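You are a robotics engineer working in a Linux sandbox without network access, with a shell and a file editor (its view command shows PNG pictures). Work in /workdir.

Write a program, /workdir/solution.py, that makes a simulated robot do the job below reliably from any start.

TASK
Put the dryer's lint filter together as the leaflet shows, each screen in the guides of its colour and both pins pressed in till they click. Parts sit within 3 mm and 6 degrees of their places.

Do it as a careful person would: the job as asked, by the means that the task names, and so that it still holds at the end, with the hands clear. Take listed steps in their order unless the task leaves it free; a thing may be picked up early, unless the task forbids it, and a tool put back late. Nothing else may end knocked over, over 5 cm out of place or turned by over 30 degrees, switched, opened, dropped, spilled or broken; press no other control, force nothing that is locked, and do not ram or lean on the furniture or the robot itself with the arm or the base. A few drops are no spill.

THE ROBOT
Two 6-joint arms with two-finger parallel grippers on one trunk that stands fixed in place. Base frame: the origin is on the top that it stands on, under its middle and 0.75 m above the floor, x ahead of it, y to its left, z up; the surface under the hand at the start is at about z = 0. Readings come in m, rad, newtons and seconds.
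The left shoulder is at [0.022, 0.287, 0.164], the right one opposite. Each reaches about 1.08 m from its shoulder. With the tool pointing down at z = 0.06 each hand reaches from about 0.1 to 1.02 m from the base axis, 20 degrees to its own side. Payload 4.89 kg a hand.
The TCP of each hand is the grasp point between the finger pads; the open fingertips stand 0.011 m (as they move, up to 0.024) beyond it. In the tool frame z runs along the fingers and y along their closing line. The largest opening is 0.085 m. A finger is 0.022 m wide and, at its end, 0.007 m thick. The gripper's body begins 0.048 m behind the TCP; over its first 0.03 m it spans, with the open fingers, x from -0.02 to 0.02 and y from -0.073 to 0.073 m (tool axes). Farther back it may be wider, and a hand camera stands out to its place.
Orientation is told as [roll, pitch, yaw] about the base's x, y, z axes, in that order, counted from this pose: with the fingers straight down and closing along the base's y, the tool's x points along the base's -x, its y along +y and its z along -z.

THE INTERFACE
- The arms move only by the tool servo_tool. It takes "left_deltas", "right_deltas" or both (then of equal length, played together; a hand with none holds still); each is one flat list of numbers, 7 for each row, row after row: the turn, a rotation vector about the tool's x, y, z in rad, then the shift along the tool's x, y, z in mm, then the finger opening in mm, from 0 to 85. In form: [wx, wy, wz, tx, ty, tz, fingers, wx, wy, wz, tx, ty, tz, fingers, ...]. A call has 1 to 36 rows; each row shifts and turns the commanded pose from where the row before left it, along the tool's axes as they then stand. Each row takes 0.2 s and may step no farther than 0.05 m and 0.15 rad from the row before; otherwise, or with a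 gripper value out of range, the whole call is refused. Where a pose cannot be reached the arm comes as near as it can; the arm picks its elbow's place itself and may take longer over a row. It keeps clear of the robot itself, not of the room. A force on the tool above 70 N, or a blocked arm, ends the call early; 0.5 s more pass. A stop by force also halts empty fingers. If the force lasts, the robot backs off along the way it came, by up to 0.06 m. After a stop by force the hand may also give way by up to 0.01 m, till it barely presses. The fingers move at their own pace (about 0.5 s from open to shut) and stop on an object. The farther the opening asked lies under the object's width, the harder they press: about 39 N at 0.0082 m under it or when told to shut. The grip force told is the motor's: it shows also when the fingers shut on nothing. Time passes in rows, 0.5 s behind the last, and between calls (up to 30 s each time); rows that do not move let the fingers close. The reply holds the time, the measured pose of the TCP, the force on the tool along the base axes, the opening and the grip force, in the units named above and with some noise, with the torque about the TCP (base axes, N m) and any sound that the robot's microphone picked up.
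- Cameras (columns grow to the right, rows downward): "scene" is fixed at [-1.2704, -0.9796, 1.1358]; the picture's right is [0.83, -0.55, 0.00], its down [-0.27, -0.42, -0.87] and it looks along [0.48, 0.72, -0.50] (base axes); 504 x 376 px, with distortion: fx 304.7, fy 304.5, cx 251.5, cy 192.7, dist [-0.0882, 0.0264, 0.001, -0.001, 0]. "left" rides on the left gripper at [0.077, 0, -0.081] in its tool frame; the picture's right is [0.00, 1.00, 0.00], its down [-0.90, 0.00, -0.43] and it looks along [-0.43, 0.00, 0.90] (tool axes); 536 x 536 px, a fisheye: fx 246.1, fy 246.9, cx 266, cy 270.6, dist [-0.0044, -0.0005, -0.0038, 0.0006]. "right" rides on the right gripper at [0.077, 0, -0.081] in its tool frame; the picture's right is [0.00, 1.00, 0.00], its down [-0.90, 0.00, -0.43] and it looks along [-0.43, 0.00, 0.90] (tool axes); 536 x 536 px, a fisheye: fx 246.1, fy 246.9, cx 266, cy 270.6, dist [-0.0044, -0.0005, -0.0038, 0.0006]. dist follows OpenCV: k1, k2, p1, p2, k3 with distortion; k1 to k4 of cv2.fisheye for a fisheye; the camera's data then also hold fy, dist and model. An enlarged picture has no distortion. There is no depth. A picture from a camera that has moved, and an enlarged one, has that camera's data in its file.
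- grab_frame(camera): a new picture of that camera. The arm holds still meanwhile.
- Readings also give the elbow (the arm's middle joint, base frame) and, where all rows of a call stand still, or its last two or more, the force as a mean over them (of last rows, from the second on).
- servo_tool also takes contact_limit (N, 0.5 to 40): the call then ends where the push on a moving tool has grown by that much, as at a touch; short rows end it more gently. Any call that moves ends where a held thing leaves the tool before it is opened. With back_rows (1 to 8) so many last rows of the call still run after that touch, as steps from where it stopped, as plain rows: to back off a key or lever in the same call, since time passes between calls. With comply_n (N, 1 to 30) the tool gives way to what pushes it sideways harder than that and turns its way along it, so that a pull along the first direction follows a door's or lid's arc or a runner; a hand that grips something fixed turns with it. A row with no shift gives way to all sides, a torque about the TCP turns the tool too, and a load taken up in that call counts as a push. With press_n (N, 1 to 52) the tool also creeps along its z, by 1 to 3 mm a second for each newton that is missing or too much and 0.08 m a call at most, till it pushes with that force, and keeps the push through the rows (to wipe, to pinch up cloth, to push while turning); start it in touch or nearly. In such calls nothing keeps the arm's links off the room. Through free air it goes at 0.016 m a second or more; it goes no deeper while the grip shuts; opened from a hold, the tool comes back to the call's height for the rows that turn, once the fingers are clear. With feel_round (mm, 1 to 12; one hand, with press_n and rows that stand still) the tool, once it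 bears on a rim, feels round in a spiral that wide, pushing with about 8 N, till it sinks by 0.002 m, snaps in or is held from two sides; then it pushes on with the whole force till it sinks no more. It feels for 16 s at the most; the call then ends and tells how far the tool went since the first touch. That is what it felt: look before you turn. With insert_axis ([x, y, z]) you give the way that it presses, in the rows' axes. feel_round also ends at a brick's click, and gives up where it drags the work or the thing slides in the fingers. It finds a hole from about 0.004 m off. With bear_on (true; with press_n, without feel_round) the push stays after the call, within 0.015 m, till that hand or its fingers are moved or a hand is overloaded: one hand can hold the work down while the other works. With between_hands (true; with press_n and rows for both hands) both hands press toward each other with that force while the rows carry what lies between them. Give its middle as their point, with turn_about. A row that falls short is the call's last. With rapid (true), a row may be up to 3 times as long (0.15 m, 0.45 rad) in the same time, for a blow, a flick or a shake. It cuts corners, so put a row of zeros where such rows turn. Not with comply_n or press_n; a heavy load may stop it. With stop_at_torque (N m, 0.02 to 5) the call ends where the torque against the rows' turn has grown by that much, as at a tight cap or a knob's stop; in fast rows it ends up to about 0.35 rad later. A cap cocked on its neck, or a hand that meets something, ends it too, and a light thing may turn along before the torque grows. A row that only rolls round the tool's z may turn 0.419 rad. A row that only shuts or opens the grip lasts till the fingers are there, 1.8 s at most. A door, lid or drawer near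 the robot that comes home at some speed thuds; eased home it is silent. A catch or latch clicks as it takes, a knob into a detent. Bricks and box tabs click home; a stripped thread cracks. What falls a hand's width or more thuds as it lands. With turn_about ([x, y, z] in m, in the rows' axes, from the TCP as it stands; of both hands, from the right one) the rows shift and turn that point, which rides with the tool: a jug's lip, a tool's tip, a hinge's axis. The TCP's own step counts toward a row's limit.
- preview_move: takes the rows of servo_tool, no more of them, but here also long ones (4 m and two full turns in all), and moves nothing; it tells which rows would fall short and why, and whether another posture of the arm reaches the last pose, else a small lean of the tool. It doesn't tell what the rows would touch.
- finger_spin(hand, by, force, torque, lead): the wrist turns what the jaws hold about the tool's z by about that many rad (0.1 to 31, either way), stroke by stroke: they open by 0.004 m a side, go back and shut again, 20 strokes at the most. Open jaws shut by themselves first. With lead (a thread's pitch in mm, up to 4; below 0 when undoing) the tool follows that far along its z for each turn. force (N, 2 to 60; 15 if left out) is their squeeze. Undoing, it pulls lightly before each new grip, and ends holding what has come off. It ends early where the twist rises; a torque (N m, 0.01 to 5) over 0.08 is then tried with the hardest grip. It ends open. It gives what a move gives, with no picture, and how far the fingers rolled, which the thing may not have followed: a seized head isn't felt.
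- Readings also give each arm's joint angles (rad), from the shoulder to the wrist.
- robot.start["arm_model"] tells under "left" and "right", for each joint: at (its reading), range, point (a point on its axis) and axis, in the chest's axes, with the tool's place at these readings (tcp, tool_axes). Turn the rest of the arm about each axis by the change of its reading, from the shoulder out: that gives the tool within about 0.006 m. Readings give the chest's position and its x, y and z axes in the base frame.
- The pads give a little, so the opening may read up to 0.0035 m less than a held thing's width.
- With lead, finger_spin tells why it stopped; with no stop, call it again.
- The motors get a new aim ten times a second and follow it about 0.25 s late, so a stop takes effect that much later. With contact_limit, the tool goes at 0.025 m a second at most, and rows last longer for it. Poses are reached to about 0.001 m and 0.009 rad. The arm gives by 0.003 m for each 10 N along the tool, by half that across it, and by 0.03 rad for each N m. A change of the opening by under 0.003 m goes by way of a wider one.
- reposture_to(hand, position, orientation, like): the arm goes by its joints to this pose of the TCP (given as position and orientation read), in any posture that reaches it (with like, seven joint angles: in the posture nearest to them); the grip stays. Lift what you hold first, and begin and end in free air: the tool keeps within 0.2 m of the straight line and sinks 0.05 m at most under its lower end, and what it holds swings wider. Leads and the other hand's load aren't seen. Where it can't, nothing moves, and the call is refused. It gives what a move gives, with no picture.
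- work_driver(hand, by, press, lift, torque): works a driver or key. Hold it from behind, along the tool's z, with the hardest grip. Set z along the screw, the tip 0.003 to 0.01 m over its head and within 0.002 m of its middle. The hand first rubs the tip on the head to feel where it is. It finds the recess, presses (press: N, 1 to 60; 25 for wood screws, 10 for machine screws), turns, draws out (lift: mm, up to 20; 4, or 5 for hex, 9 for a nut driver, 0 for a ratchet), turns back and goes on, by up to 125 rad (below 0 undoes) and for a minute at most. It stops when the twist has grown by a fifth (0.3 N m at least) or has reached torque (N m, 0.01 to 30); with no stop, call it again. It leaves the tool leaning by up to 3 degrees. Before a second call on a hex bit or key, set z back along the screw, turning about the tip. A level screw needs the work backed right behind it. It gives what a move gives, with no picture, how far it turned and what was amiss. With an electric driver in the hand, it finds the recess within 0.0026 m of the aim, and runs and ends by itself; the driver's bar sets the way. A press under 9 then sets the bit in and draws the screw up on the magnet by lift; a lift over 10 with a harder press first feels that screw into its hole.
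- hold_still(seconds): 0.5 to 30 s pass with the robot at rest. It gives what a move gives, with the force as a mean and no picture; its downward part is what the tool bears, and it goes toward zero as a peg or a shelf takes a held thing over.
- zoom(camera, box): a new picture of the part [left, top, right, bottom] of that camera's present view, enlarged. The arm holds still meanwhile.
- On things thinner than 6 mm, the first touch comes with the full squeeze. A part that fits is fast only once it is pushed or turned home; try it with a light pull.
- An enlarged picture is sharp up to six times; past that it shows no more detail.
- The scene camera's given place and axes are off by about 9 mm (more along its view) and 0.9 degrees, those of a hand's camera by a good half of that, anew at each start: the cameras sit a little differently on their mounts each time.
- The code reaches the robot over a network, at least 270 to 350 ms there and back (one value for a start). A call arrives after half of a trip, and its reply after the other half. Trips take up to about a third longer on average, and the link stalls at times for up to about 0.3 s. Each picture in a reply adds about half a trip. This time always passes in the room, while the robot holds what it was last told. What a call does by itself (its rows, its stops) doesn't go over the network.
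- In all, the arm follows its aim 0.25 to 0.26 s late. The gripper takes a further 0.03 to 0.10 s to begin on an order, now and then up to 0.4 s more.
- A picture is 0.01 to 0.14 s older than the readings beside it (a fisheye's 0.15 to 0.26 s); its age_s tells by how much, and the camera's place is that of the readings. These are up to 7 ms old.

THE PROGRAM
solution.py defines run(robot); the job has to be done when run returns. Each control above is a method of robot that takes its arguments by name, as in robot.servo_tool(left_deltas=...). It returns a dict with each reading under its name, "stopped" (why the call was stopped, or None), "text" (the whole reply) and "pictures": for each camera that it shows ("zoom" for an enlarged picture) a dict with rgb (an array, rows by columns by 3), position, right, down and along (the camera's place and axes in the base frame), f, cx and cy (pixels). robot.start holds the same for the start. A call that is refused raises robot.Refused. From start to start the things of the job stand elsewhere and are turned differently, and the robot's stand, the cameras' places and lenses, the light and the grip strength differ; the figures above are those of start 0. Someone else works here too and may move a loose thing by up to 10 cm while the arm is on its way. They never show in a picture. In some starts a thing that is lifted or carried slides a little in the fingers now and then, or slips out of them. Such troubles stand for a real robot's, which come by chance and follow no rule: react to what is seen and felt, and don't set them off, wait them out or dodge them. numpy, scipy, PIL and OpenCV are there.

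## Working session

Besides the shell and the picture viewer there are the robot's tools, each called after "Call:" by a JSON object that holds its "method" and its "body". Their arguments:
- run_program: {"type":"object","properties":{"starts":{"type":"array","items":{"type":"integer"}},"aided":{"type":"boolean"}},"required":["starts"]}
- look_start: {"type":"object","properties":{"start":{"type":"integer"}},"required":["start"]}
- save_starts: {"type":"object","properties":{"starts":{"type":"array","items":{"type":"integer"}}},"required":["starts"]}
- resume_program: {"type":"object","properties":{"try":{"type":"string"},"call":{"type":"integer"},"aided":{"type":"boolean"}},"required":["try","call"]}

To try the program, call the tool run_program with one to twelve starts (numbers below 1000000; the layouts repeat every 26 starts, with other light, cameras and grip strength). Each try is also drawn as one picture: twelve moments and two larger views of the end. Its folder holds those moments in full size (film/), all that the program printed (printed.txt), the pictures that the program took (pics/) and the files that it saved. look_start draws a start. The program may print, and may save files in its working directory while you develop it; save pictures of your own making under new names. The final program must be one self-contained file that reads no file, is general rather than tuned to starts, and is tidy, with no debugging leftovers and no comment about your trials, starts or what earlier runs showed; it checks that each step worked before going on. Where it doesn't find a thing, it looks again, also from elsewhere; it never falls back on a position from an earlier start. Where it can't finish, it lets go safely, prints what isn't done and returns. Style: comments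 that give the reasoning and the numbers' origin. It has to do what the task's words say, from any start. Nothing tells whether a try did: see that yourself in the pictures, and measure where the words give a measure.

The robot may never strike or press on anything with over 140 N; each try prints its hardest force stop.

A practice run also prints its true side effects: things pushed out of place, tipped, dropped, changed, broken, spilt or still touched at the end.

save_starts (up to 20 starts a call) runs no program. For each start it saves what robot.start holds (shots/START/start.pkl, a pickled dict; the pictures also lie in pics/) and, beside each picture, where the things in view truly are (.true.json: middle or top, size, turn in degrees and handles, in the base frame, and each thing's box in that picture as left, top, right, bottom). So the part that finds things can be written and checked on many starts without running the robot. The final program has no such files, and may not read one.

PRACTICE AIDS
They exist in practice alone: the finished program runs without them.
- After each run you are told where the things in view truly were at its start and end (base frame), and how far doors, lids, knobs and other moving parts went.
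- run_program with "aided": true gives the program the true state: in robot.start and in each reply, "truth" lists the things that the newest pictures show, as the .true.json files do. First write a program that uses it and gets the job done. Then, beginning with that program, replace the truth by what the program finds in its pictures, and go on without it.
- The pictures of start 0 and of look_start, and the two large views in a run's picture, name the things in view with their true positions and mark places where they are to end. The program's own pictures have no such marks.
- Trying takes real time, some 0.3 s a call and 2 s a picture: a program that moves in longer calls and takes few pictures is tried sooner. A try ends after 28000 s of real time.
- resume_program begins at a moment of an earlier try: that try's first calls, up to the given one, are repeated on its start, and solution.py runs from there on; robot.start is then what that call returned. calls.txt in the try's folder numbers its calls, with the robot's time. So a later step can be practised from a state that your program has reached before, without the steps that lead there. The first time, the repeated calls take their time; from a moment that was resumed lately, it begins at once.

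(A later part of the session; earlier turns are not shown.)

```bash
cd /workdir && cat src/a_geom.py src/z_debug.py; cat build.sh ed.py lg.sh
```

```text
import contextlib
import functools
import itertools
import re

import cv2
import numpy as np
from numpy.linalg import inv
from scipy import ndimage
from scipy.spatial import ConvexHull
from scipy.spatial.transform import Rotation

MM = 1e-3
EX, EY, EZ = np.eye(3)


# ---------------------------------------------------------------- poses (4 x 4, metres)

def pose(position=(0, 0, 0), rotation=np.eye(3)):
    out = np.eye(4)
    out[:3, :3], out[:3, 3] = rotation, position
    return out


def turn(vector):
    return Rotation.from_rotvec(np.array(vector, float)).as_matrix()


def turn_of(rotation):
    return Rotation.from_matrix(np.array(rotation[:3, :3])).as_rotvec()


def carry(frame, points):
    return points @ frame[:3, :3].T + frame[:3, 3]


def unit(vectors):
    return vectors / (np.linalg.norm(vectors, axis=-1, keepdims=True) + 1e-12)


def shifted(frame, step):
    return pose(frame[:3, 3] + step, frame[:3, :3])


def at_height(frame, z):
    return shifted(frame, EZ * (z - frame[2, 3]))


def nudged(frame, step):
    """The frame shifted by step[:3] and turned about its own origin by step[3:] (outer axes)."""
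    return pose(frame[:3, 3] + step[:3], turn(step[3:]) @ frame[:3, :3])


def gap(frame, goal):
    """The step that nudges frame onto goal."""
    return np.r_[goal[:3, 3] - frame[:3, 3], turn_of(goal[:3, :3] @ frame[:3, :3].T)]


def apart(frame, other):
    return np.linalg.norm(frame[:3, 3] - other[:3, 3])


def askew(frame, other):
    return np.linalg.norm(gap(frame, other)[3:])


def wrap(angle):
    return (angle + np.pi) % (2 * np.pi) - np.pi


# ---------------------------------------------------------------- shapes

class Shape:
    """A rigid thing as convex solids (they hide what is behind them) and points on its edges.

    The builders take millimetres. An edge point carries the normals of the two faces that meet
    there and the edge's rounding, so the outline can be worked out for any point of view.
    """

    def __init__(self, colour=None):
        self.colour = colour
        self.solids = []
        self.corners = np.zeros((0, 3))
        self.edges = np.zeros((0, 10))

    def edge(self, point, first, second, rounding=0.0):
        self.edges = np.vstack([self.edges, np.r_[np.asarray(point) * MM, first, second, rounding * MM]])

    def _line(self, start, end, first, second, rounding):
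        # A point every 4 mm; the last millimetres are left out because corners are rounded.
        length = np.linalg.norm(end - start)
        count = max(1, int(length / 4))
        for share in (np.arange(count) + 0.5) / count:
            along = rounding + share * (length - 2 * rounding)
            self.edge(start + (end - start) * along / length, first, second, rounding)

    def _box_edges(self, low, high, rounding, top_only, hole_axis=None):
        for run in range(3):
            a, b = (run + 1) % 3, (run + 2) % 3
            for sign_a, sign_b in itertools.product((-1, 1), repeat=2):
                side = sign_a * np.eye(3)[a] + sign_b * np.eye(3)[b]
                if run == hole_axis or (top_only and side[2] <= 0):
                    continue
                start = np.where(side > 0, high, low)
                end = np.where(np.arange(3) == run, high, start)
                normals = [side * np.eye(3)[k] * (1 if hole_axis in (None, k) else -1) for k in (a, b)]
                self._line(start, end, *normals, rounding)

    def box(self, xs, ys, zs, rounding=0.0, edges="all"):
        low, high = np.sort(np.array([xs, ys, zs], float), axis=1).T
        self.solids.append((np.vstack([np.eye(3), -np.eye(3)]), np.r_[high, -low] * MM))
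        self.corners = np.vstack([self.corners, np.array(list(itertools.product(xs, ys, zs))) * MM])
        if edges:
            self._box_edges(low, high, rounding, edges == "top")
        return self

    def ring(self, xs, ys, zs, bars, rounding=0.0, edges="all"):
        """A box with a window through it; bars is the width left on each axis, 0 on the window's."""
        spans, bars = np.array([xs, ys, zs], float), np.array(bars, float)
        for axis in np.flatnonzero(bars):
            for end, sign in ((0, 1), (1, -1)):
                bar = spans.copy()
                bar[axis] = spans[axis, end], spans[axis, end] + sign * bars[axis]
                self.box(*bar, edges=None)
        low, high = spans.T
        self._box_edges(low, high, rounding, edges == "top")
        self._box_edges(low + bars, high - bars, rounding, edges == "top", int(np.argmin(bars)))
        return self

    def circle(self, x, z, radius, face, rounding=0.0, hole=False):
        for angle in np.linspace(0, 2 * np.pi, max(12, int(3 * radius)), endpoint=False):
            out = turn(EZ * angle) @ EX
            self.edge(np.array([x, 0, z]) + radius * out, face * EZ, -out if hole else out, rounding)
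        return self

    def post(self, x, zs, radius, sides=False):
        """An upright cylinder, taken as a prism of 24 faces."""
        angles = np.linspace(0, 2 * np.pi, 24, endpoint=False)
        outs = np.c_[np.cos(angles), np.sin(angles), np.zeros(24)]
        self.solids.append((np.vstack([outs, EZ, -EZ]), np.r_[radius + outs[:, 0] * x, zs[1], -zs[0]] * MM))
        for z in zs:
            self.corners = np.vstack([self.corners, (outs[::2] * radius + [x, 0, z]) * MM])
        if sides:
            for first, second in zip(outs, np.roll(outs, 1, axis=0)):
                for z in np.arange(zs[0] + 3, zs[1] - 2, 2.0):
                    self.edge(unit(first + second) * radius + [x, 0, z], first, second)
        return self

    def add(self, other, z):
        """Take in another shape with its origin at height z."""
        rise = EZ * z * MM
        self.solids += [(normals, offsets + normals @ rise) for normals, offsets in other.solids]
        self.corners = np.vstack([self.corners, other.corners + rise])
        self.edges = np.vstack([self.edges, other.edges + np.r_[rise, np.zeros(7)]])
        return self

    def extent(self):
        return np.abs(self.corners).max(0)

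    def outline(self, eye):
        """Edge points that face the eye: place, direction across the edge, and whether on the silhouette."""
        point, first, second, rounding = np.split(self.edges, [3, 6, 9], axis=1)
        sight = unit(eye - point)
        facing = np.c_[np.sum(first * sight, 1), np.sum(second * sight, 1)] > 0
        rim = facing[:, 0] != facing[:, 1]
        crease = facing.all(1) & (np.sum(first * second, 1) < 0.5)
        across = unit(np.cross(np.cross(first, second), sight))
        across *= np.sign(np.sum(across * (first + second), 1) + 1e-9)[:, None]
        point = point + rounding * (np.where(rim[:, None], across, unit(first + second)) - first - second)
        keep = rim if self.colour else rim | crease
        return point[keep], across[keep], rim[keep]

    def hides(self, points, eye, margin=0.0):
        """Which points lie behind (or in) the solids grown by margin, seen from the eye."""
        hidden = np.zeros(len(points), bool)
        for normals, offsets in self.solids:
            room = offsets[:, None] + margin - normals @ points.T
            rate = normals @ (eye - points).T
            share = room / np.where(np.abs(rate) < 1e-9, 1e-9, rate)
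            enter = np.where(rate <= -1e-9, share, 0).max(0)
            leave = np.where(rate > -1e-9, share, 1).min(0)
            hidden |= np.maximum(enter, 0) < np.minimum(leave, 1)
        return hidden

    def distance(self, points):
        """How far each point is outside the nearest solid (a lower bound; below 0 inside)."""
        return np.min([(normals @ points.T - offsets[:, None]).max(0) for normals, offsets in self.solids], axis=0)




import pickle, time, traceback, builtins, warnings
warnings.filterwarnings('ignore', 'Gimbal')
np.set_printoptions(precision=2, suppress=True, linewidth=220)
_D = dict(views=[], t=0, log=None, n=0)
def _f(x):
    if isinstance(x, np.ndarray) and x.shape == (4, 4):
        return '<%s|%s>' % (' '.join('%.1f' % v for v in x[:3, 3] * 1e3), ' '.join('%.1f' % v for v in Rotation.from_matrix(x[:3, :3]).as_euler('xyz', True)))
    if isinstance(x, np.ndarray): return '[' + ' '.join('%.2f' % v if abs(v) < 10 else '%.0f' % v for v in x.ravel()) + ']'
    if isinstance(x, (list, tuple)): return '(' + ' '.join(_f(v) for v in x) + ')'
    if isinstance(x, (float, np.floating)): return '%.3g' % x
    return str(x)
def dbg(*a):
    _D['log'].write('%5.1f v%d c%d ' % (_D['t'], len(_D['views']) - 1, _D['n']) + ' '.join(_f(x) for x in a) + '\n'); _D['log'].flush()
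def print(*a):
    dbg('PRINT', *a)
    if a != _D.get('last'): builtins.print(*a)
    _D['last'] = a
def dbg_start(robot): pass
def dbg_view(view):
    if len(_D['views']) > 6: _D['views'][-6]._layers = {}; _D['views'][-6]._nearest = {}
    for old in _D['views'][:-12]: old._layers = {}; old._nearest = {}; old._fields = {}; old.rgb = np.asarray(old.picture['rgb'], 'u1'); old.picture = {**old.picture, 'rgb': old.rgb}
    view.fits = {}; view.truth = _D.get('truth'); view.call = _D['n']; view.op = _D.get('op'); _D['views'].append(view)
_move = Arm.move; _sinit = Scene.__init__; _D['path'] = []
def _mv(self, poses, *a, **k):
    sc = _D.get('scene'); start = self.tool; held = (_name(sc.held.shape), sc.in_hand) if sc and sc.held and self.side == 'right' else None
    out = _move(self, poses, *a, **k)
    _D['path'].append((_D['t'], self.side, [start, *(poses if not out else [self.tool])], self.asked, held)); return out
def _si(self, *a): _sinit(self, *a); _D['scene'] = self
Arm.move = _mv; Scene.__init__ = _si
_known = ('head pan', 'time_s', 'left_', 'right_', 'chest', 'right joints', 'left joints', 'stops so', 'hardest')
def dbg_reply(arm):
    r = arm.reply; _D['t'] = r['time_s']; _D['op'] = arm.opening
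    extra = [l for l in r['text'].split('\n') if not l.startswith(_known)]
    if extra or r['stopped']: dbg('  reply', ' / '.join(extra)[:330], arm.measured(), arm.read('wrist_force'), arm.read('moment'))
def dbg_truth(job):
    t = _D.get('truth')
    if not t: return
    h = [x for x in t if x['name'] == 'filter housing']
    if not h: return
    H = pose(np.array(h[0]['centre']) * [1, 1, 0], turn(EZ * np.radians(h[0]['yaw'])))
    dbg('  truth', H, job.scene.housing, *[(x['name'].replace('filter ', '')[:5], carry(inv(H), np.array(x['centre'])) * 1e3, x.get('tilt')) for x in t if x is not h[0] and np.linalg.norm((np.array(x['centre']) - H[:3, 3])[:2]) < .112])
def dbg_held(frame, part):
    t = [x for x in _D.get('truth') or [] if part.name.split()[0] in x['name']]
    if not t: return ''
    c = carry(frame, EZ * .0235 * (part.shape is COVER))
    x = min(t, key=lambda x: np.linalg.norm(np.array(x['centre']) - c))
    return 'T', (np.array(x['centre']) - c) * 1e3, x.get('tilt')
_refine = refine
def refine(views, shape, frame, slack, reaches=(3, 2, 1.2, 0.8, 0.8), others=(), pivot=None):
    out = _refine(views, shape, frame, slack, reaches, others, pivot)
    for v in views:
        if hasattr(v, 'fits') and out[1] >= v.fits.get(shape, (0, -1))[1]: v.fits[shape] = (out[0], out[1], others, frame)
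    return out
class _Robot:
    def __init__(self, r): self.r = r; self.start = r.start; self.Refused = r.Refused
    def __getattr__(self, name):
        def call(**k):
            _D['n'] += 1
            out = getattr(self.r, name)(**k)
            if out.get('truth') and out.get('pictures'): _D['truth'] = out['truth']
            if name == 'preview_move' and 'fall short' in out['text']: dbg('  preview', out['text'][:200].replace('\n', ' '))
            return out
        return call
_run = run
def _name(sh): return {id(HOUSING): 'housing', id(COVER): 'cover', id(CLOSED): 'closed', id(RACKS): 'racks', id(RAILS): 'rails'}.get(id(sh), sh.colour)
def run(robot):
    _D['log'] = open('log.txt', 'w'); t0 = time.time()
    try: _run(_Robot(robot))
    except Exception:
        dbg(traceback.format_exc()); raise
    finally:
        dbg('real', time.time() - t0, 'cpu', time.process_time())
        pickle.dump((_D['path'], {k: v for k, v in robot.start.items() if k != 'pictures'}), open('path.pkl', 'wb'))
        pickle.dump([dict(picture={**v.picture, 'rgb': cv2.imencode('.png', np.asarray(v.picture['rgb'], 'u1'))[1]}, mount=v.mount, op=v.op, truth=v.truth, call=v.call,
                          fits={_name(s): (f[0], f[1], [(_name(a), b) for a, b in f[2]], f[3]) for s, f in v.fits.items()}) for v in _D['views']], open('views.pkl', 'wb'))

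DROPS = ()
_take = Job.take; _servo = Arm._servo; _fit = Job.fit
def _tk(self, part, grasp, tool):
    _take(self, part, grasp, tool)
    k = self.scene.parts.index(part)
    if k in DROPS and k not in _D.setdefault('dropped', set()):
        _D['dropped'].add(k); _D['drop'] = (np.random.default_rng(int(abs(tool[0, 3]) * 1e7)).uniform(0, 0.75) ** 1.5, grasp.width / MM + 6)
def _sv(self, rows, **o):
    if _D.get('drop') and len(rows) > 5:
        share, width = _D.pop('drop'); k = min(int(2 + share * 18), len(rows) - 4); rows = [list(r) for r in rows[:k + 5]] + [[0] * 6 + [self.asked / MM]] * 3
        for r in rows[k:k + 3]: r[6] = min(85, width)
        _servo(self, rows, **o); dbg('DROP', _D['scene'].held.name, k, share, self.tool, self.opening); return 'test drop'
    return _servo(self, rows, **o)
def _ft(self, part):
    n = _D.setdefault('tries', {}); n[part] = n.get(part, 0) + 1
    if DROPS and n[part] > 6:
        print('SKIPPED', part.name); part.frame, part.placed = self.scene.seat(part), True
        if part.shape in (SEAL, COVER): _D['end'] = 1
        return
    if _D.get('end'): return
    return _fit(self, part)
Job.take = _tk; Arm._servo = _sv; Job.fit = _ft
#!/bin/bash
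cd /workdir
if [ "$1" = final ]; then cat src/{a_geom,b_parts,c_view,d_arm,e_scene,f_job}.py | grep -v '# DBG$' > solution.py
else cat src/{a_geom,b_parts,c_view,d_arm,e_scene,f_job,z_debug}.py > solution.py; fi
python3 -c "exec(open('/workdir/solution.py').read())" && wc -l solution.py
def sub(path, old, new, count=1):
    p=path if path.endswith('.py') else '/workdir/src/'+path+'.py'; s=open(p).read()
    assert s.count(old)>=1, ('missing', path, old[:70])
    assert count!=1 or s.count(old)==1, ('ambiguous', path, old[:70])
    open(p,'w').write(s.replace(old,new))
def between(path, start, end, new):
    p=path if path.endswith('.py') else '/workdir/src/'+path+'.py'; s=open(p).read()
    assert s.count(start)==1, ('start', s.count(start), start)
    i=s.index(start); j=s.index(end,i+1) if end else len(s)
    open(p,'w').write(s[:i]+new+s[j:])
#!/bin/bash
sed 's/reply stopped in row/stop row/; s/(right hand): the force on the tool changed.*the tool got//' /workdir/runs/$1/log.txt | grep -Ev "${2:-zzzz}" | cut -c1-${3:-220}
```

```bash
cd /workdir && cat src/c_view.py
```

```text
# ---------------------------------------------------------------- pictures

# Added to brightness before contrasts are taken, so that the grain of dark places isn't an edge.
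DARK = 12


class View:
    """One picture with the camera's pose. mount is the correction of the camera's told pose."""

    def __init__(self, picture, mount, opening=None):
        self.picture, self.mount = picture, mount
        self.rgb = np.asarray(picture["rgb"], np.float32)
        axes = np.array([picture["right"], picture["down"], picture["along"]], float).T
        self.told = pose(picture["position"], turn(turn_of(axes)))
        self.tool = self.told @ inv(CAMERA)
        self.fingers = None if opening is None else gripper(round(opening, 3))
        self.focal = np.array([picture["f"], picture.get("fy", picture["f"])], float)
        self.centre = np.array([picture["cx"], picture["cy"]], float)
        self.fisheye = picture.get("model") == "fisheye"
        self._layers, self._nearest, self._fields = {}, {}, {}

    @property
    def camera(self):
        return self.told @ self.mount

    @property
    def eye(self):
        return self.camera[:3, 3]

    def project(self, points):
        local = carry(inv(self.camera), points)
        if not self.fisheye:
            return local[..., :2] / np.maximum(local[..., 2:], 1e-4) * self.focal + self.centre
        off_axis = np.linalg.norm(local[..., :2], axis=-1, keepdims=True) + 1e-12
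        angle = np.arctan2(off_axis, local[..., 2:])
        angle = angle * np.polyval(np.r_[self.picture["dist"][::-1], 1], np.minimum(angle, 1.5) ** 2)
        return local[..., :2] / off_axis * angle * self.focal + self.centre

    def ray(self, pixels):
        plane = (np.asarray(pixels, float) - self.centre) / self.focal
        if self.fisheye:
            bent = np.linalg.norm(plane, axis=-1, keepdims=True) + 1e-12
            plane = plane / bent * np.tan(bent / np.polyval(np.r_[self.picture["dist"][::-1], 1], bent ** 2))
        return unit(np.concatenate([plane, np.ones_like(plane[..., :1])], -1)) @ self.camera[:3, :3].T

    def on_level(self, pixel, z):
        ray = self.ray(pixel)
        return self.eye + ray * (z - self.eye[2]) / min(ray[2], -1e-3)

    def in_frame(self, pixels, border=4):
        size = np.array(self.rgb.shape[1::-1])
        inside = np.all((pixels > border) & (pixels < size - 1 - border), axis=-1)
        if self.fisheye:
            inside &= np.linalg.norm(pixels - size / 2, axis=-1) < size[0] / 2 - border
        return inside

    def shows(self, points, others=()):
        """Which points are in the frame and hidden neither by the fingers nor by (shape, pose) in others."""
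        seen = self.in_frame(self.project(points))
        if self.fingers is not None:
            others = [*others, (self.fingers, self.tool)]
        for shape, frame in others:
            back = inv(frame)
            seen &= ~shape.hides(carry(back, points), carry(back, self.eye), 0.8 * MM)
        return seen

    def layer(self, colour=None):
        """The picture with its grain smoothed, or each pixel's likeness to a colour."""
        if colour not in self._layers:
            smooth = cv2.GaussianBlur(self.rgb, (0, 0), 0.8)
            if colour == "black":
                smooth = -np.log(smooth[..., :2].mean(2) + DARK)
            elif colour:
                smooth = likeness(smooth, colour)
            self._layers[colour] = smooth
        return self._layers[colour]

    def way_to(self, colour, points):
        """For each point, the shortest step that puts it on the colour in this picture."""
        if colour not in self._nearest:
            self._nearest[colour] = ndimage.distance_transform_edt(self.layer(colour) < 0.4, return_indices=True)
        distance, source = self._nearest[colour]
        pixels = np.clip(np.rint(self.project(points)), 0, len(distance) - 1).astype(int)
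        at = pixels[..., 1], pixels[..., 0]
        ray, sight = self.ray(np.stack([source[1][at], source[0][at]], -1)), points - self.eye
        return (ray * np.sum(ray * sight, -1, keepdims=True) - sight) * (distance[at] > 0)[..., None]

    def support(self, points, directions, blur):
        """From -1 to 1 for each point: whether the picture has an edge there that runs along its direction."""
        if blur not in self._fields:
            self._fields[blur] = edge_field(cv2.GaussianBlur(self.layer(), (0, 0), blur), 0.2 * blur)
        pixels = self.project(points)
        tangent = unit(self.project(points + directions * MM) - pixels)
        columns, rows = np.moveaxis(np.clip(np.rint(pixels), 0, len(self.rgb) - 1).astype(int), -1, 0)
        return (self._fields[blur][rows, columns] * (tangent @ [-1j, -1]) ** 2).real * self.in_frame(pixels)

    def sample(self, layer, pixels):
        flat = np.clip(pixels, -1e4, 1e4).astype(np.float32)
        return cv2.remap(layer, flat[..., 0], flat[..., 1], cv2.INTER_LINEAR, borderMode=cv2.BORDER_REPLICATE)


def likeness(rgb, colour):
    """0 to 1 for each pixel: how well its hue and saturation fit the colour."""
    # The counter is grey, so the pale pixels tell the camera's colour cast.
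    some = rgb[::6, ::6].reshape(-1, 3)
    pale = some[(some.min(1) > 0.68 * some.max(1)) & (some.min(1) > 35) & (some.max(1) < 240)]
    if len(pale) > 100:
        rgb = rgb / np.median(pale / pale.mean(1, keepdims=True), axis=0)
    hue, saturation, value = cv2.split(cv2.cvtColor(rgb.astype(np.float32), cv2.COLOR_RGB2HSV))
    middle, spread, least = COLOURS[colour]
    off = np.abs((hue - middle + 180) % 360 - 180)
    return (np.clip((spread - off) / 6 + 0.5, 0, 1) * np.clip((saturation - least) / 0.25 + 0.5, 0, 1)
            * np.clip((saturation * value - 4) / 6, 0, 1))


# ---------------------------------------------------------------- fitting shapes to pictures

# Slack for refine: a thing known to stand level at its height, and one that may lie anyhow.
LEVEL = (0.01, 0.01, 1e-6, 1e-5, 1e-5, 0.1)
LOOSE = (0.01, 0.01, 0.01, 0.15, 0.15, 0.15)
# Till the camera is calibrated, a level thing may seem to hover or lean a little.
NEARLY_LEVEL = (0.01, 0.01, 0.002, 0.01, 0.01, 0.1)
# The random searches share one sequence, so that a search that is repeated tries other poses.
RANDOM = np.random.default_rng(0)


def match_edges(view, shape, frame, reach, others=()):
    """Look for each visible edge point of the shape within reach (m) across its edge.

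    Gives the points, the directions searched, the offsets found (m), their weights (0: no edge
    there) and the size of a pixel at each point (m).
    """
    eye = carry(inv(frame), view.eye)
    points, across, _ = shape.outline(eye)
    # A coloured edge needs another colour behind it, so its line of sight is tested further on too.
    tested = eye + 2 * (points + across * 0.5 * MM - eye) if shape.colour else points
    # The solids are shrunk by the edges' rounding so that an edge doesn't hide itself.
    free = ~shape.hides(tested, eye, -0.3 * shape.edges[:, 9].max() - 0.25 * MM)
    points, across = carry(frame, points[free]), across[free] @ frame[:3, :3].T
    seen = view.shows(points, others)
    points, across = points[seen], across[seen]
    if len(points) == 0:
        return points, across, np.zeros(0), np.zeros(0), np.zeros(0)
    along = np.cross(across, unit(view.eye - points))
    pixels = view.project(points)
    tangent = unit(view.project(points + along * 1e-4) - pixels)
    step = (view.project(points + across * 1e-4) - pixels) / 1e-4
    step -= tangent * np.sum(step * tangent, 1, keepdims=True)
    grain = 1 / np.linalg.norm(step, axis=1)
    span = np.clip(reach / grain, 2.0, 60.0)
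    offsets = np.arange(-np.ceil(span.max()) - 3, np.ceil(span.max()) + 3.1, 0.5)
    line = pixels[:, None] + unit(step)[:, None] * offsets[:, None]

    def profile(colour):
        return sum(view.sample(view.layer(colour), line + k * tangent[:, None]) for k in (-1.5, 0, 1.5)) / 3

    shade = profile(None)
    shade /= shade.mean(1, keepdims=True) + DARK
    slope = np.sqrt(np.mean((shade[:, 3:-7] - shade[:, 7:-3]) ** 2, axis=2)) / 2
    if shape.colour:
        # Of a coloured part only those steps count across which its colour fades outward.
        tint = profile(shape.colour)
        slope *= np.clip(3 * (tint[:, :-10] - tint[:, 10:]) - 0.2, 0, 1)
    offsets = offsets[5:-5]
    middle = slope[:, 1:-1]
    peaks = (middle >= slope[:, :-2]) & (middle > slope[:, 2:]) & (np.abs(offsets[1:-1]) <= span[:, None])
    faint = 0.012 if shape.colour is None else 0.025
    merit = peaks * middle / (middle + 4 * faint) * np.exp(-(offsets[1:-1] / span[:, None]) ** 2)
    best = merit.argmax(1) + 1
    before, top, after = (slope[np.arange(len(best)), best + k] for k in (-1, 0, 1))
    found = offsets[best] + 0.25 * np.clip((after - before) / (2 * top - before - after + 1e-9), -1, 1)
    weight = np.where(merit.max(1) > 0, np.clip(top / faint - 1, 0, 1), 0)
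    return points, across, found * grain, weight, grain


def edge_equations(match, centre, reach):
    """Weighted linear equations for a step of the shape about centre, and which points already agree."""
    points, across, offset, weight, grain = match
    noise = np.hypot(0.5 * grain, 0.15 * MM)
    trust = np.sqrt(weight / (1 + (offset / np.maximum(0.5 * reach, 1.5 * noise)) ** 2)) / noise
    rows = np.c_[across, np.cross(points - centre, across)] * trust[:, None]
    return rows, offset * trust, (weight > 0.3) & (np.abs(offset) < 3 * noise)


def refine(views, shape, frame, slack, reaches=(3, 2, 1.2, 0.8, 0.8), others=(), pivot=None):
    """Fit the shape's pose to the views. Gives it with the share of edge points that agree.

    slack is how far the pose may be expected to change: 3 shifts (m) along and 3 turns (rad) about
    the axes of pivot, or else the base's axes through the shape. reaches (mm) is the search width
    of each round.
    """
    pivot = pose(frame[:3, 3]) if pivot is None else pivot
    # Neighbouring edge points err together, so the prior counts as much as 16 of them.
    stiff = 4 / np.asarray(slack, float)
    start, change, agree = inv(pivot) @ frame, np.eye(4), np.zeros(1)
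    for reach in np.array(reaches) * MM:
        parts = [edge_equations(match_edges(view, shape, frame, reach, others), (pivot @ change)[:3, 3], reach)
                 for view in views]
        rows, sides, agree = (np.concatenate(column) for column in zip(*parts))
        if len(agree) < 12:
            return frame, 0.0
        rows = np.vstack([rows @ np.kron(np.eye(2), pivot[:3, :3]), np.diag(stiff)])
        change = nudged(change, np.linalg.lstsq(rows, np.r_[sides, stiff * gap(change, np.eye(4))], rcond=None)[0])
        frame = pivot @ change @ start
    return frame, float(agree.mean())


def track(view, shape, frame, slack, others):
    """Like refine, from several starts: the housing's many parallel edges can each pass for their neighbour."""
    fits = [refine([view], shape, frame, slack, (1.2, 0.8, 0.6, 0.6), others)]
    fits += [refine([view], shape, frame @ pose([x * MM, y * MM, 0]), slack, (4, 2.5, 1.5, 1, 0.6, 0.6), others)
             for x, y in ((0, 0), (3, 3), (-3, 3), (3, -3), (-3, -3))]
    return max(fits, key=lambda fit: fit[1])


def edge_field(rgb, faint):
    """Each pixel's edge as a complex number: up to 1 in size, at twice the angle of its slope.

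    With the angle doubled, light-dark and dark-light agree, and clutter sums to nothing.
    """
    shade = np.log(rgb + DARK)
    slope = cv2.Sobel(shade, cv2.CV_32F, 1, 0) + 1j * cv2.Sobel(shade, cv2.CV_32F, 0, 1)
    return np.mean(slope ** 2, 2) / (np.mean(np.abs(slope) ** 2, 2) + faint ** 2)


def distinct(frames, distance, count):
    """The first count frames that lie at least distance from those before them."""
    kept = []
    for frame in frames:
        if len(kept) < count and all(apart(frame, other) > distance for other in kept):
            kept.append(frame)
    return kept


def sweep(view, shape, z, top, centre, radius, cell=2 * MM, count=4):
    """Likeliest level poses (origin at height z) of a shape, by the edges on its level top (own frame)."""
    size = np.linalg.norm(shape.corners[:, :2], axis=1).max()
    half, kernel = int((radius + size) / cell) + 2, int(size / cell) + 2
    steps = np.arange(-half, half + 1) * cell
    grid = np.stack([*np.meshgrid(centre[0] + steps, centre[1] + steps), np.full((len(steps),) * 2, z + top)], -1)
    pixels = view.project(grid)
    blur = 0.4 * cell * view.focal[0] / max(view.eye[2] - z - top, 0.05)
    field = edge_field(view.sample(cv2.GaussianBlur(view.layer(), (0, 0), blur), pixels), 0.25)
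    field *= view.in_frame(pixels)
    field = np.dstack([field.real, field.imag]).astype(np.float32)
    point, first, second, _ = np.split(shape.edges, [3, 6, 9], axis=1)
    level = (np.abs(point[:, 2] - top) < 1.5 * MM) & ((first + second)[:, 2] > 0.5)
    places, normals = point[level] @ [1, 1j, 0] / cell, (first + second)[level] @ [1, 1j, 0]
    found = []
    for yaw in np.radians(np.arange(0, 180, 2.0)):
        spin = np.exp(1j * yaw)
        at, heading = places * spin + kernel * (1 + 1j), (normals * spin) ** 2
        pattern = np.zeros((2 * kernel + 1, 2 * kernel + 1, 2), np.float32)
        np.add.at(pattern, (np.rint(at.imag).astype(int), np.rint(at.real).astype(int)),
                  np.c_[heading.real, heading.imag])
        score = cv2.matchTemplate(field, pattern, cv2.TM_CCORR) / len(places)
        for _ in range(2):
            _, best, _, (column, row) = cv2.minMaxLoc(score)
            found.append((best, pose(grid[row + kernel, column + kernel] - EZ * top, turn(EZ * yaw))))
            cv2.circle(score, (column, row), int(0.03 / cell), -1, -1)
    return distinct([frame for _, frame in sorted(found, key=lambda item: -item[0])], 0.02, count)


def tumble(views, shape, frame, housing, tries=1500):
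    """The pose near frame, at any slant, whose edges the views support best: a random search that narrows.

    Edges that would lie in the counter or the housing count against it, or it would settle on the housing's own.
    """
    eye = carry(inv(frame), np.mean([view.eye for view in views], axis=0))
    points, across, _ = shape.outline(eye)
    some = RANDOM.permutation(len(points))[:48]
    points, directions = points[some], unit(np.cross(across, eye - points))[some]
    places, turns = frame[None, :3, 3], frame[None, :3, :3]
    for spread in np.geomspace(1, 0.04, 12):
        parents = RANDOM.integers(len(places), size=tries)
        places = places[parents] + RANDOM.normal(0, 0.03 * spread, (tries, 3))
        turns = turn(RANDOM.normal(0, 0.3 * spread, (tries, 3))) @ turns[parents]
        axes = turns.transpose(0, 2, 1)
        marks = places[:, None] + points @ axes
        support = sum(view.support(marks, directions @ axes, round(0.7 + 3 * spread)) for view in views)
        buried = np.all(np.abs(carry(inv(housing), marks)) < HOUSING_BODY, axis=-1) | (marks[..., 2] < -5 * MM)
        best = np.argsort(-np.where(buried, -1, support).sum(1))[:30]
        places, turns = places[best], turns[best]
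    return pose(places[0], turns[0])


def find_leaflet(views, centre):
    """The pose of the leaflet, which faces the robot from behind centre, by a coarse and a fine search; or None."""
    ends = np.pad(np.array(LEAFLET_LINES) * MM, ((0, 0), (0, 0), (1, 0)))
    points = np.concatenate([np.linspace(*line, 7) for line in ends])
    directions = np.repeat(unit(ends[:, 1] - ends[:, 0]), 7, axis=0)
    best, found = 0, pose(centre + 0.22 * EX, LEAFLET_LEAN)
    for span, step, swing in ((0.26, 0.007, 0.15), (0.008, 0.002, 0.03)):
        steps = np.arange(-span, span + MM, step)
        places = found[:3, 3] + np.array(list(itertools.product(steps, steps, [0])))
        for rotation in turn(EZ * np.linspace(-swing, swing, 7)[:, None]) @ found[:3, :3]:
            support = np.mean([view.support(places[:, None] + points @ rotation.T, directions @ rotation.T, 1)
                               for view in views], axis=(0, 2))
            if support.max() > best:
                best, found = support.max(), pose(places[support.argmax()], rotation)
    dbg("leaflet", found, best)  # DBG
    # The leaflet scores about 0.5, clutter about 0.1.
    return found if best > 0.3 else None


def coloured_places(views, colour, centre, radius):
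    """Clouds of points low over the counter that have the colour in two views or more, the surest first.

    Each comes with the three views that show it best.
    """
    steps = np.arange(-radius, radius, 0.005)
    grid = np.stack(np.meshgrid(centre[0] + steps, centre[1] + steps, np.arange(0.003, 0.09, 0.008)), -1)
    marks = []
    for view in views:
        pixels = view.project(grid.reshape(len(steps), -1, 3))
        marks.append(((view.sample(view.layer(colour), pixels) > 0.3) & view.in_frame(pixels)).reshape(grid.shape[:3]))
    votes = np.sum(marks, axis=0)
    labels, count = ndimage.label(ndimage.binary_dilation(votes >= 2, np.ones((2, 2, 3))))
    clouds = [(labels == label) & (votes >= 2) for label in range(1, count + 1)]
    clouds.sort(key=lambda cloud: -np.sum(4.0 ** np.minimum(votes[cloud], 3)))
    for cloud in clouds[:1 + len(views)]:
        if cloud.sum() > 15:
            support = [-np.sum(4.0 ** votes[cloud & mark]) for mark in marks]
            yield grid[cloud], [views[k] for k in np.argsort(support)[:3]]


def settle(views, shape, cloud, others, tries=192):
    """Rough poses at which a shape lies on its colour in all views, but not on a twin of it in others.

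    Many tries start in the cloud, on any face and at any heading. In each round the points of a try
    that fall beside the colour pull it toward the nearest pixel that has it. Half of the tries must
    rest flat on the counter or a board. The best try of each kind is given.
    """
    point, first, second, rounding = np.split(shape.edges[RANDOM.permutation(len(shape.edges))[:48]], [3, 6, 9], 1)
    marks = point - 0.4 * rounding * (first + second)
    places = cloud[RANDOM.integers(len(cloud), size=tries)]
    turns = (turn(EZ * RANDOM.uniform(0, 2 * np.pi, (tries, 1)))
             @ Rotation.create_group("O").as_matrix()[np.arange(tries) % 24])
    resting = np.arange(tries) < tries // 2
    kinds = np.abs(turns[:, 2]).argmax(1) + 3 * resting
    for reach in np.geomspace(0.03, 0.002, 16):
        arms = marks @ turns.transpose(0, 2, 1)
        lowest = arms[..., 2].min(1)
        places[:, 2] = np.clip(places[:, 2] + lowest, 0, np.where(resting, BOARD, 1)) - lowest
        damping = np.tile(np.r_[1, 1, 1, [np.mean(marks ** 2)] * 3] * 0.5, (tries, 1))
        damping[resting | (reach > 0.015), 3:5] = 1e3
        matrix, sides, misfit = damping[:, None] * np.eye(6), np.zeros((tries, 6, 1)), np.zeros(tries)
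        for view in views:
            pull = view.way_to(shape.colour, places[:, None] + arms)
            size = np.linalg.norm(pull, axis=-1, keepdims=True)
            rows = np.concatenate([unit(pull), np.cross(arms, unit(pull))], -1)
            trust = 1 / (1 + (size / reach) ** 2)
            matrix += rows.transpose(0, 2, 1) @ (rows * trust)
            sides += rows.transpose(0, 2, 1) @ (size * trust)
            misfit -= trust.mean((1, 2))
        step = np.linalg.solve(matrix, sides)[..., 0]
        places, turns = places + step[:, :3], turn(step[:, 3:]) @ turns
    cores = (places[:, None] + 0.5 * arms).reshape(-1, 3)
    for twin in (frame for other, frame in others if other is shape):
        misfit += 10 * (shape.distance(carry(inv(twin), cores)).reshape(tries, -1).min(1) < 0)
    return [pose(places[k], turns[k]) for k in (np.argmin(misfit + 100 * (kinds != kind)) for kind in range(6))]


def best_fit(views, shape, guesses, others=()):
    """The guess that fits the views best once refined, and its merit: the share of edges that agree."""
    found = [(None, 0.0)]
    for guess in guesses:
        frame, agree = refine(views, shape, guess, LOOSE, (8, 6, 4, 3, 2, 1.2, 0.8, 0.8), others)
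        # Of poses that fit alike, one that rests on a face, on the counter or a board, is the likelier.
        tilt = np.arccos(min(1, np.abs(frame[2, :3]).max()))
        raised = np.clip(carry(frame, shape.corners)[:, 2].min() / BOARD - 1.3, 0, 1)
        found.append((frame, agree - 0.15 * tilt - 0.1 * raised))
    return max(found, key=lambda fit: fit[1])


# ---------------------------------------------------------------- the hand camera's mount

def rough_mount(view):
    """The camera's shift on its mount, by trying all within 16 mm (thrice the told error) on the pads."""
    points, across, _ = PADS.outline(CAMERA[:3, 3])
    points, across = carry(view.tool, points), across @ view.tool[:3, :3].T
    steps = np.arange(-16, 16.1, 0.8) * MM
    shifts = np.array(list(itertools.product(steps, steps, steps[::2])))
    along = unit(np.cross(across, view.eye - points))
    support = [view.support(points - (some @ view.told[:3, :3].T)[:, None], along, 2).sum(1)
               for some in np.array_split(shifts, 12)]
    return pose(shifts[np.argmax(np.concatenate(support))])


def fit_mount(mount, pad_views, housing_views):
    """Correct mount, which the views share, in place. housing_views pairs each view with a rough pose.

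    The pads fix the camera's place on the hand, and the housing, standing level on the counter, its
    slant. The housing's place is left free in each view, since it may be moved between them.
    """
    frames = [view.tool for view in pad_views] + [frame for _, frame in housing_views]
    views = pad_views + [view for view, _ in housing_views]
    stiff = 4 / np.array([0.006] * 3 + [0.01] * 3)
    for reach in (3, 3, 2, 2, 1.5, 1.5, 1.2, 1, 1, 0.8, 0.8, 0.8):
        system = [np.c_[np.diag(stiff), stiff * gap(mount, np.eye(4))]]
        for k, view in enumerate(views):
            shape, width = (PADS, 0.5 * reach * MM) if view in pad_views else (HOUSING, reach * MM)
            if shape is HOUSING:
                frames[k] = refine([view], shape, frames[k], LEVEL, [reach])[0]
            rows, sides, _ = edge_equations(match_edges(view, shape, frames[k], width), view.eye, width)
            block = np.c_[-rows @ np.kron(np.eye(2), view.told[:3, :3]), sides]
            if shape is HOUSING:
                free = rows[:, [0, 1, 5]]
                block -= free @ np.linalg.lstsq(free, block, rcond=None)[0]
            system.append(block)
        system = np.vstack(system)
        mount[:] = nudged(mount, np.linalg.lstsq(system[:, :6], system[:, 6], rcond=None)[0])
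```

```bash
cd /workdir && ./lg.sh 025_start79 'survey|board|follow|truth' 260 | tail -60 | head -80; cat t31.py
```

```text
987.8 v97 c946 PRINT the pin wasn't found; looking again
998.1 v97 c948   preview right hand would fall short: row 1, 2 (row 1: the arm would meet the robot's body; short by 0.005 m and 0.0 rad; another posture of the arm reaches the last pose)
998.1 v97 c949   preview right hand would fall short: row 1, 2, 3, 4, 8, 9, 10 (row 1: the arm would meet the robot's body; short by 0.014 m and 0.0 rad; another posture of the arm reaches the last pose)
998.1 v97 c950   preview right hand would fall short: row 1, 2, 3, 4, 5, 6, 7, 11, 12, 13 (row 1: the arm would meet the robot's body; short by 0.014 m and 0.0 rad; another posture of the arm reaches the last pose)
998.1 v97 c951   preview right hand would fall short: row 1, 2 (row 1: the arm would meet the robot's body; short by 0.005 m and 0.0 rad; another posture of the arm reaches the last pose)
998.1 v97 c952   preview right hand would fall short: row 1, 2, 3, 4 (row 1: the arm would meet the robot's body; short by 0.014 m and 0.0 rad; another posture of the arm reaches the last pose)
998.1 v97 c953   preview right hand would fall short: row 1, 2, 3, 4, 5, 6, 7 (row 1: the arm would meet the robot's body; short by 0.014 m and 0.0 rad; another posture of the arm reaches the last pose)
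998.1 v97 c954   preview right hand would fall short: row 1, 2 (row 1: the arm would meet the robot's body; short by 0.005 m and 0.0 rad; another posture of the arm reaches the last pose)
998.1 v97 c955   preview right hand would fall short: row 1, 2, 3, 4 (row 1: the arm would meet the robot's body; short by 0.014 m and 0.0 rad; another posture of the arm reaches the last pose)
998.1 v97 c956   preview right hand would fall short: row 1, 2, 3, 4, 5, 6 (row 1: the arm would meet the robot's body; short by 0.035 m and 0.0 rad; another posture of the arm reaches the last pose)
998.1 v97 c957   preview right hand would fall short: row 1, 2 (row 1: the arm would meet the robot's body; short by 0.005 m and 0.0 rad; another posture of the arm reaches the last pose)
998.1 v97 c958   preview right hand would fall short: row 1, 2, 3, 4 (row 1: the arm would meet the robot's body; short by 0.014 m and 0.0 rad; another posture of the arm reaches the last pose)
998.1 v97 c959   preview right hand would fall short: row 1, 2, 3, 4, 5, 6, 7 (row 1: the arm would meet the robot's body; short by 0.014 m and 0.0 rad; another posture of the arm reaches the last pose)
998.1 v97 c960   preview right hand would fall short: row 1, 2 (row 1: the arm would meet the robot's body; short by 0.005 m and 0.0 rad; another posture of the arm reaches the last pose)
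998.1 v97 c961   preview right hand would fall short: row 1, 2, 3, 4 (row 1: the arm would meet the robot's body; short by 0.014 m and 0.0 rad; another posture of the arm reaches the last pose)
998.1 v97 c962   preview right hand would fall short: row 1, 2, 3, 4, 5, 6, 7 (row 1: the arm would meet the robot's body; short by 0.014 m and 0.0 rad; another posture of the arm reaches the last pose)
998.1 v97 c963   preview right hand would fall short: row 1, 2 (row 1: the arm would meet the robot's body; short by 0.005 m and 0.0 rad; another posture of the arm reaches the last pose)
998.1 v97 c964   preview right hand would fall short: row 1, 2, 3, 4 (row 1: the arm would meet the robot's body; short by 0.014 m and 0.0 rad; another posture of the arm reaches the last pose)
998.1 v97 c965   preview right hand would fall short: row 1, 2, 3, 4, 5, 6, 7 (row 1: the arm would meet the robot's body; short by 0.014 m and 0.0 rad; another posture of the arm reaches the last pose)
998.1 v97 c966   preview right hand would fall short: row 1, 2 (row 1: the arm would meet the robot's body; short by 0.005 m and 0.0 rad; another posture of the arm reaches the last pose)
998.1 v97 c967   preview right hand would fall short: row 1, 2, 3, 4 (row 1: the arm would meet the robot's body; short by 0.014 m and 0.0 rad; another posture of the arm reaches the last pose)
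998.1 v97 c968   preview right hand would fall short: row 1, 2, 3, 4, 5, 6, 7 (row 1: the arm would meet the robot's body; short by 0.014 m and 0.0 rad; another posture of the arm reaches the last pose)
998.1 v97 c969   preview right hand would fall short: row 1, 2 (row 1: the arm would meet the robot's body; short by 0.005 m and 0.0 rad; another posture of the arm reaches the last pose)
998.1 v97 c970   preview right hand would fall short: row 1, 2, 3, 4 (row 1: the arm would meet the robot's body; short by 0.014 m and 0.0 rad; another posture of the arm reaches the last pose)
998.1 v97 c971   preview right hand would fall short: row 1, 2, 3, 4, 5, 6 (row 1: the arm would meet the robot's body; short by 0.035 m and 0.0 rad; another posture of the arm reaches the last pose)
998.1 v97 c972   preview right hand would fall short: row 1, 2 (row 1: the arm would meet the robot's body; short by 0.005 m and 0.0 rad; another posture of the arm reaches the last pose)
998.1 v97 c973   preview right hand would fall short: row 1, 2, 3, 4, 9, 10 (row 1: the arm would meet the robot's body; short by 0.014 m and 0.0 rad; another posture of the arm reaches the last pose)
998.1 v97 c974   preview right hand would fall short: row 1, 2, 3, 4, 5 (row 1: the arm would meet the robot's body; short by 0.035 m and 0.0 rad; another posture of the arm reaches the last pose)
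998.1 v97 c974 PRINT the pin wasn't found; looking again
1008.3 v97 c976   preview right hand would fall short: row 1, 2 (row 1: the arm would meet the robot's body; short by 0.005 m and 0.0 rad; another posture of the arm reaches the last pose)
1008.3 v97 c977   preview right hand would fall short: row 1, 2, 3, 4, 8, 9, 10 (row 1: the arm would meet the robot's body; short by 0.014 m and 0.0 rad; another posture of the arm reaches the last pose)
1008.3 v97 c978   preview right hand would fall short: row 1, 2, 3, 4, 5, 6, 7, 11, 12, 13 (row 1: the arm would meet the robot's body; short by 0.014 m and 0.0 rad; another posture of the arm reaches the last pose)
1008.3 v97 c979   preview right hand would fall short: row 1, 2 (row 1: the arm would meet the robot's body; short by 0.005 m and 0.0 rad; another posture of the arm reaches the last pose)
1008.3 v97 c980   preview right hand would fall short: row 1, 2, 3, 4 (row 1: the arm would meet the robot's body; short by 0.014 m and 0.0 rad; another posture of the arm reaches the last pose)
1008.3 v97 c981   preview right hand would fall short: row 1, 2, 3, 4, 5, 6, 7 (row 1: the arm would meet the robot's body; short by 0.014 m and 0.0 rad; another posture of the arm reaches the last pose)
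1008.3 v97 c982   preview right hand would fall short: row 1, 2 (row 1: the arm would meet the robot's body; short by 0.005 m and 0.0 rad; another posture of the arm reaches the last pose)
1008.3 v97 c983   preview right hand would fall short: row 1, 2, 3, 4 (row 1: the arm would meet the robot's body; short by 0.014 m and 0.0 rad; another posture of the arm reaches the last pose)
1008.3 v97 c984   preview right hand would fall short: row 1, 2, 3, 4, 5, 6 (row 1: the arm would meet the robot's body; short by 0.035 m and 0.0 rad; another posture of the arm reaches the last pose)
1008.3 v97 c985   preview right hand would fall short: row 1, 2 (row 1: the arm would meet the robot's body; short by 0.005 m and 0.0 rad; another posture of the arm reaches the last pose)
1008.3 v97 c986   preview right hand would fall short: row 1, 2, 3, 4 (row 1: the arm would meet the robot's body; short by 0.014 m and 0.0 rad; another posture of the arm reaches the last pose)
1008.3 v97 c987   preview right hand would fall short: row 1, 2, 3, 4, 5, 6, 7 (row 1: the arm would meet the robot's body; short by 0.014 m and 0.0 rad; another posture of the arm reaches the last pose)
1008.3 v97 c988   preview right hand would fall short: row 1, 2 (row 1: the arm would meet the robot's body; short by 0.005 m and 0.0 rad; another posture of the arm reaches the last pose)
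1008.3 v97 c989   preview right hand would fall short: row 1, 2, 3, 4 (row 1: the arm would meet the robot's body; short by 0.014 m and 0.0 rad; another posture of the arm reaches the last pose)
1008.3 v97 c990   preview right hand would fall short: row 1, 2, 3, 4, 5, 6, 7 (row 1: the arm would meet the robot's body; short by 0.014 m and 0.0 rad; another posture of the arm reaches the last pose)
1008.3 v97 c991   preview right hand would fall short: row 1, 2 (row 1: the arm would meet the robot's body; short by 0.005 m and 0.0 rad; another posture of the arm reaches the last pose)
1008.3 v97 c992   preview right hand would fall short: row 1, 2, 3, 4 (row 1: the arm would meet the robot's body; short by 0.014 m and 0.0 rad; another posture of the arm reaches the last pose)
1008.3 v97 c993   preview right hand would fall short: row 1, 2, 3, 4, 5, 6, 7 (row 1: the arm would meet the robot's body; short by 0.014 m and 0.0 rad; another posture of the arm reaches the last pose)
1008.3 v97 c994   preview right hand would fall short: row 1, 2 (row 1: the arm would meet the robot's body; short by 0.005 m and 0.0 rad; another posture of the arm reaches the last pose)
1008.3 v97 c995   preview right hand would fall short: row 1, 2, 3, 4 (row 1: the arm would meet the robot's body; short by 0.014 m and 0.0 rad; another posture of the arm reaches the last pose)
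1008.3 v97 c996   preview right hand would fall short: row 1, 2, 3, 4, 5, 6, 7 (row 1: the arm would meet the robot's body; short by 0.014 m and 0.0 rad; another posture of the arm reaches the last pose)
1008.3 v97 c997   preview right hand would fall short: row 1, 2 (row 1: the arm would meet the robot's body; short by 0.005 m and 0.0 rad; another posture of the arm reaches the last pose)
1008.3 v97 c998   preview right hand would fall short: row 1, 2, 3, 4 (row 1: the arm would meet the robot's body; short by 0.014 m and 0.0 rad; another posture of the arm reaches the last pose)
1008.3 v97 c999   preview right hand would fall short: row 1, 2, 3, 4, 5, 6 (row 1: the arm would meet the robot's body; short by 0.035 m and 0.0 rad; another posture of the arm reaches the last pose)
1008.3 v97 c1000   preview right hand would fall short: row 1, 2 (row 1: the arm would meet the robot's body; short by 0.005 m and 0.0 rad; another posture of the arm reaches the last pose)
1008.3 v97 c1001   preview right hand would fall short: row 1, 2, 3, 4, 9, 10 (row 1: the arm would meet the robot's body; short by 0.014 m and 0.0 rad; another posture of the arm reaches the last pose)
1008.3 v97 c1002   preview right hand would fall short: row 1, 2, 3, 4, 5 (row 1: the arm would meet the robot's body; short by 0.035 m and 0.0 rad; another posture of the arm reaches the last pose)
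1008.3 v97 c1002 PRINT the pin wasn't found; looking again
1018.7 v97 c1003 PRINT SKIPPED pin
1020.3 v97 c1004 PRINT the filter is together
1020.3 v97 c1004 real 1.33e+03 cpu 163
# rebuild the scene of a logged moment and plan there
from t30 import *
def scene_at(run,view):
    job=Job(Fake()); sc=job.scene; D=lib.views(run); L=[l for l in open(f'runs/{run}/log.txt') if len(l.split())>3 and l.split()[1][1:].lstrip('-').isdigit() and int(l.split()[1][1:])<=view]
    sc.housing=[d['fits'][k][0] for d in D[:view+1] for k in ('housing','closed') if k in d['fits']][-1]
    done=0; seen={}; lastv=None; nb=0
    for l in L:
        t=l.split(); m=re.search('<(.*?)>',l)
        if t[3]=='leaflet': sc.leaflet=P(m[1])
        if t[3]=='board':
            if m and float(re.search(r'\(([\d.]+)',l)[1])>.65: sc.boards[(RACKS,RAILS)[nb%2]]=P(m[1])
            nb+=1
            if nb%2==0: sc.mark_free()
        if t[3]=='survey':
            if t[1]!=lastv: seen={}; lastv=t[1]
            c=[p for p in sc.parts if not p.placed and p.name.split()[0]==t[4]]; k=seen.get(t[4],0); seen[t[4]]=k+1
            if m and k<len(c): p=c[k]; p.frame=rested(p.shape,P(m[1])); p.home=p.frame if p.home is None else p.home
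        if t[3]=='inspect' and m:
            c=[p for p in sc.parts if not p.placed and p.name.split()[0]==t[4]]; F=rested(c[0].shape,P(m[1]))
            if len(c)>1 and c[1].frame is not None and apart(c[1].frame,F)<apart(c[0].frame,F): c[1].frame=c[0].frame
            cur=c[0]; cur.frame=F
            for q in sc.parts[:sc.parts.index(cur)]: q.frame,q.placed=sc.seat(q),True
        if t[3]=='seated' and t[4] in ('foam','pin'): cur.frame,cur.placed=sc.seat(cur),True
    job.arm.tool=mk(D[view]).tool
    return job,cur
if __name__=='__main__':
    for a in sys.argv[1:]:
        run,vs=a.split(':')
        for v in vs.split(','):
            job,p=scene_at(run,int(v)); t=time.time(); w=job.plan(p,p.frame)
            print(a,p.name,fmt(p.frame),'%.1f'%LOG[-1][1],w and (w[0].width,fmt(w[1]),w[2] is not None and fmt(w[2]),'risk %.1f'%job.scene.risk(np.vstack([carry(w[1],BULK),(job.arm.solve(w[1])[1][:,None]+JOINT).reshape(-1,3)]))),'%.0fs'%(time.time()-t))
```

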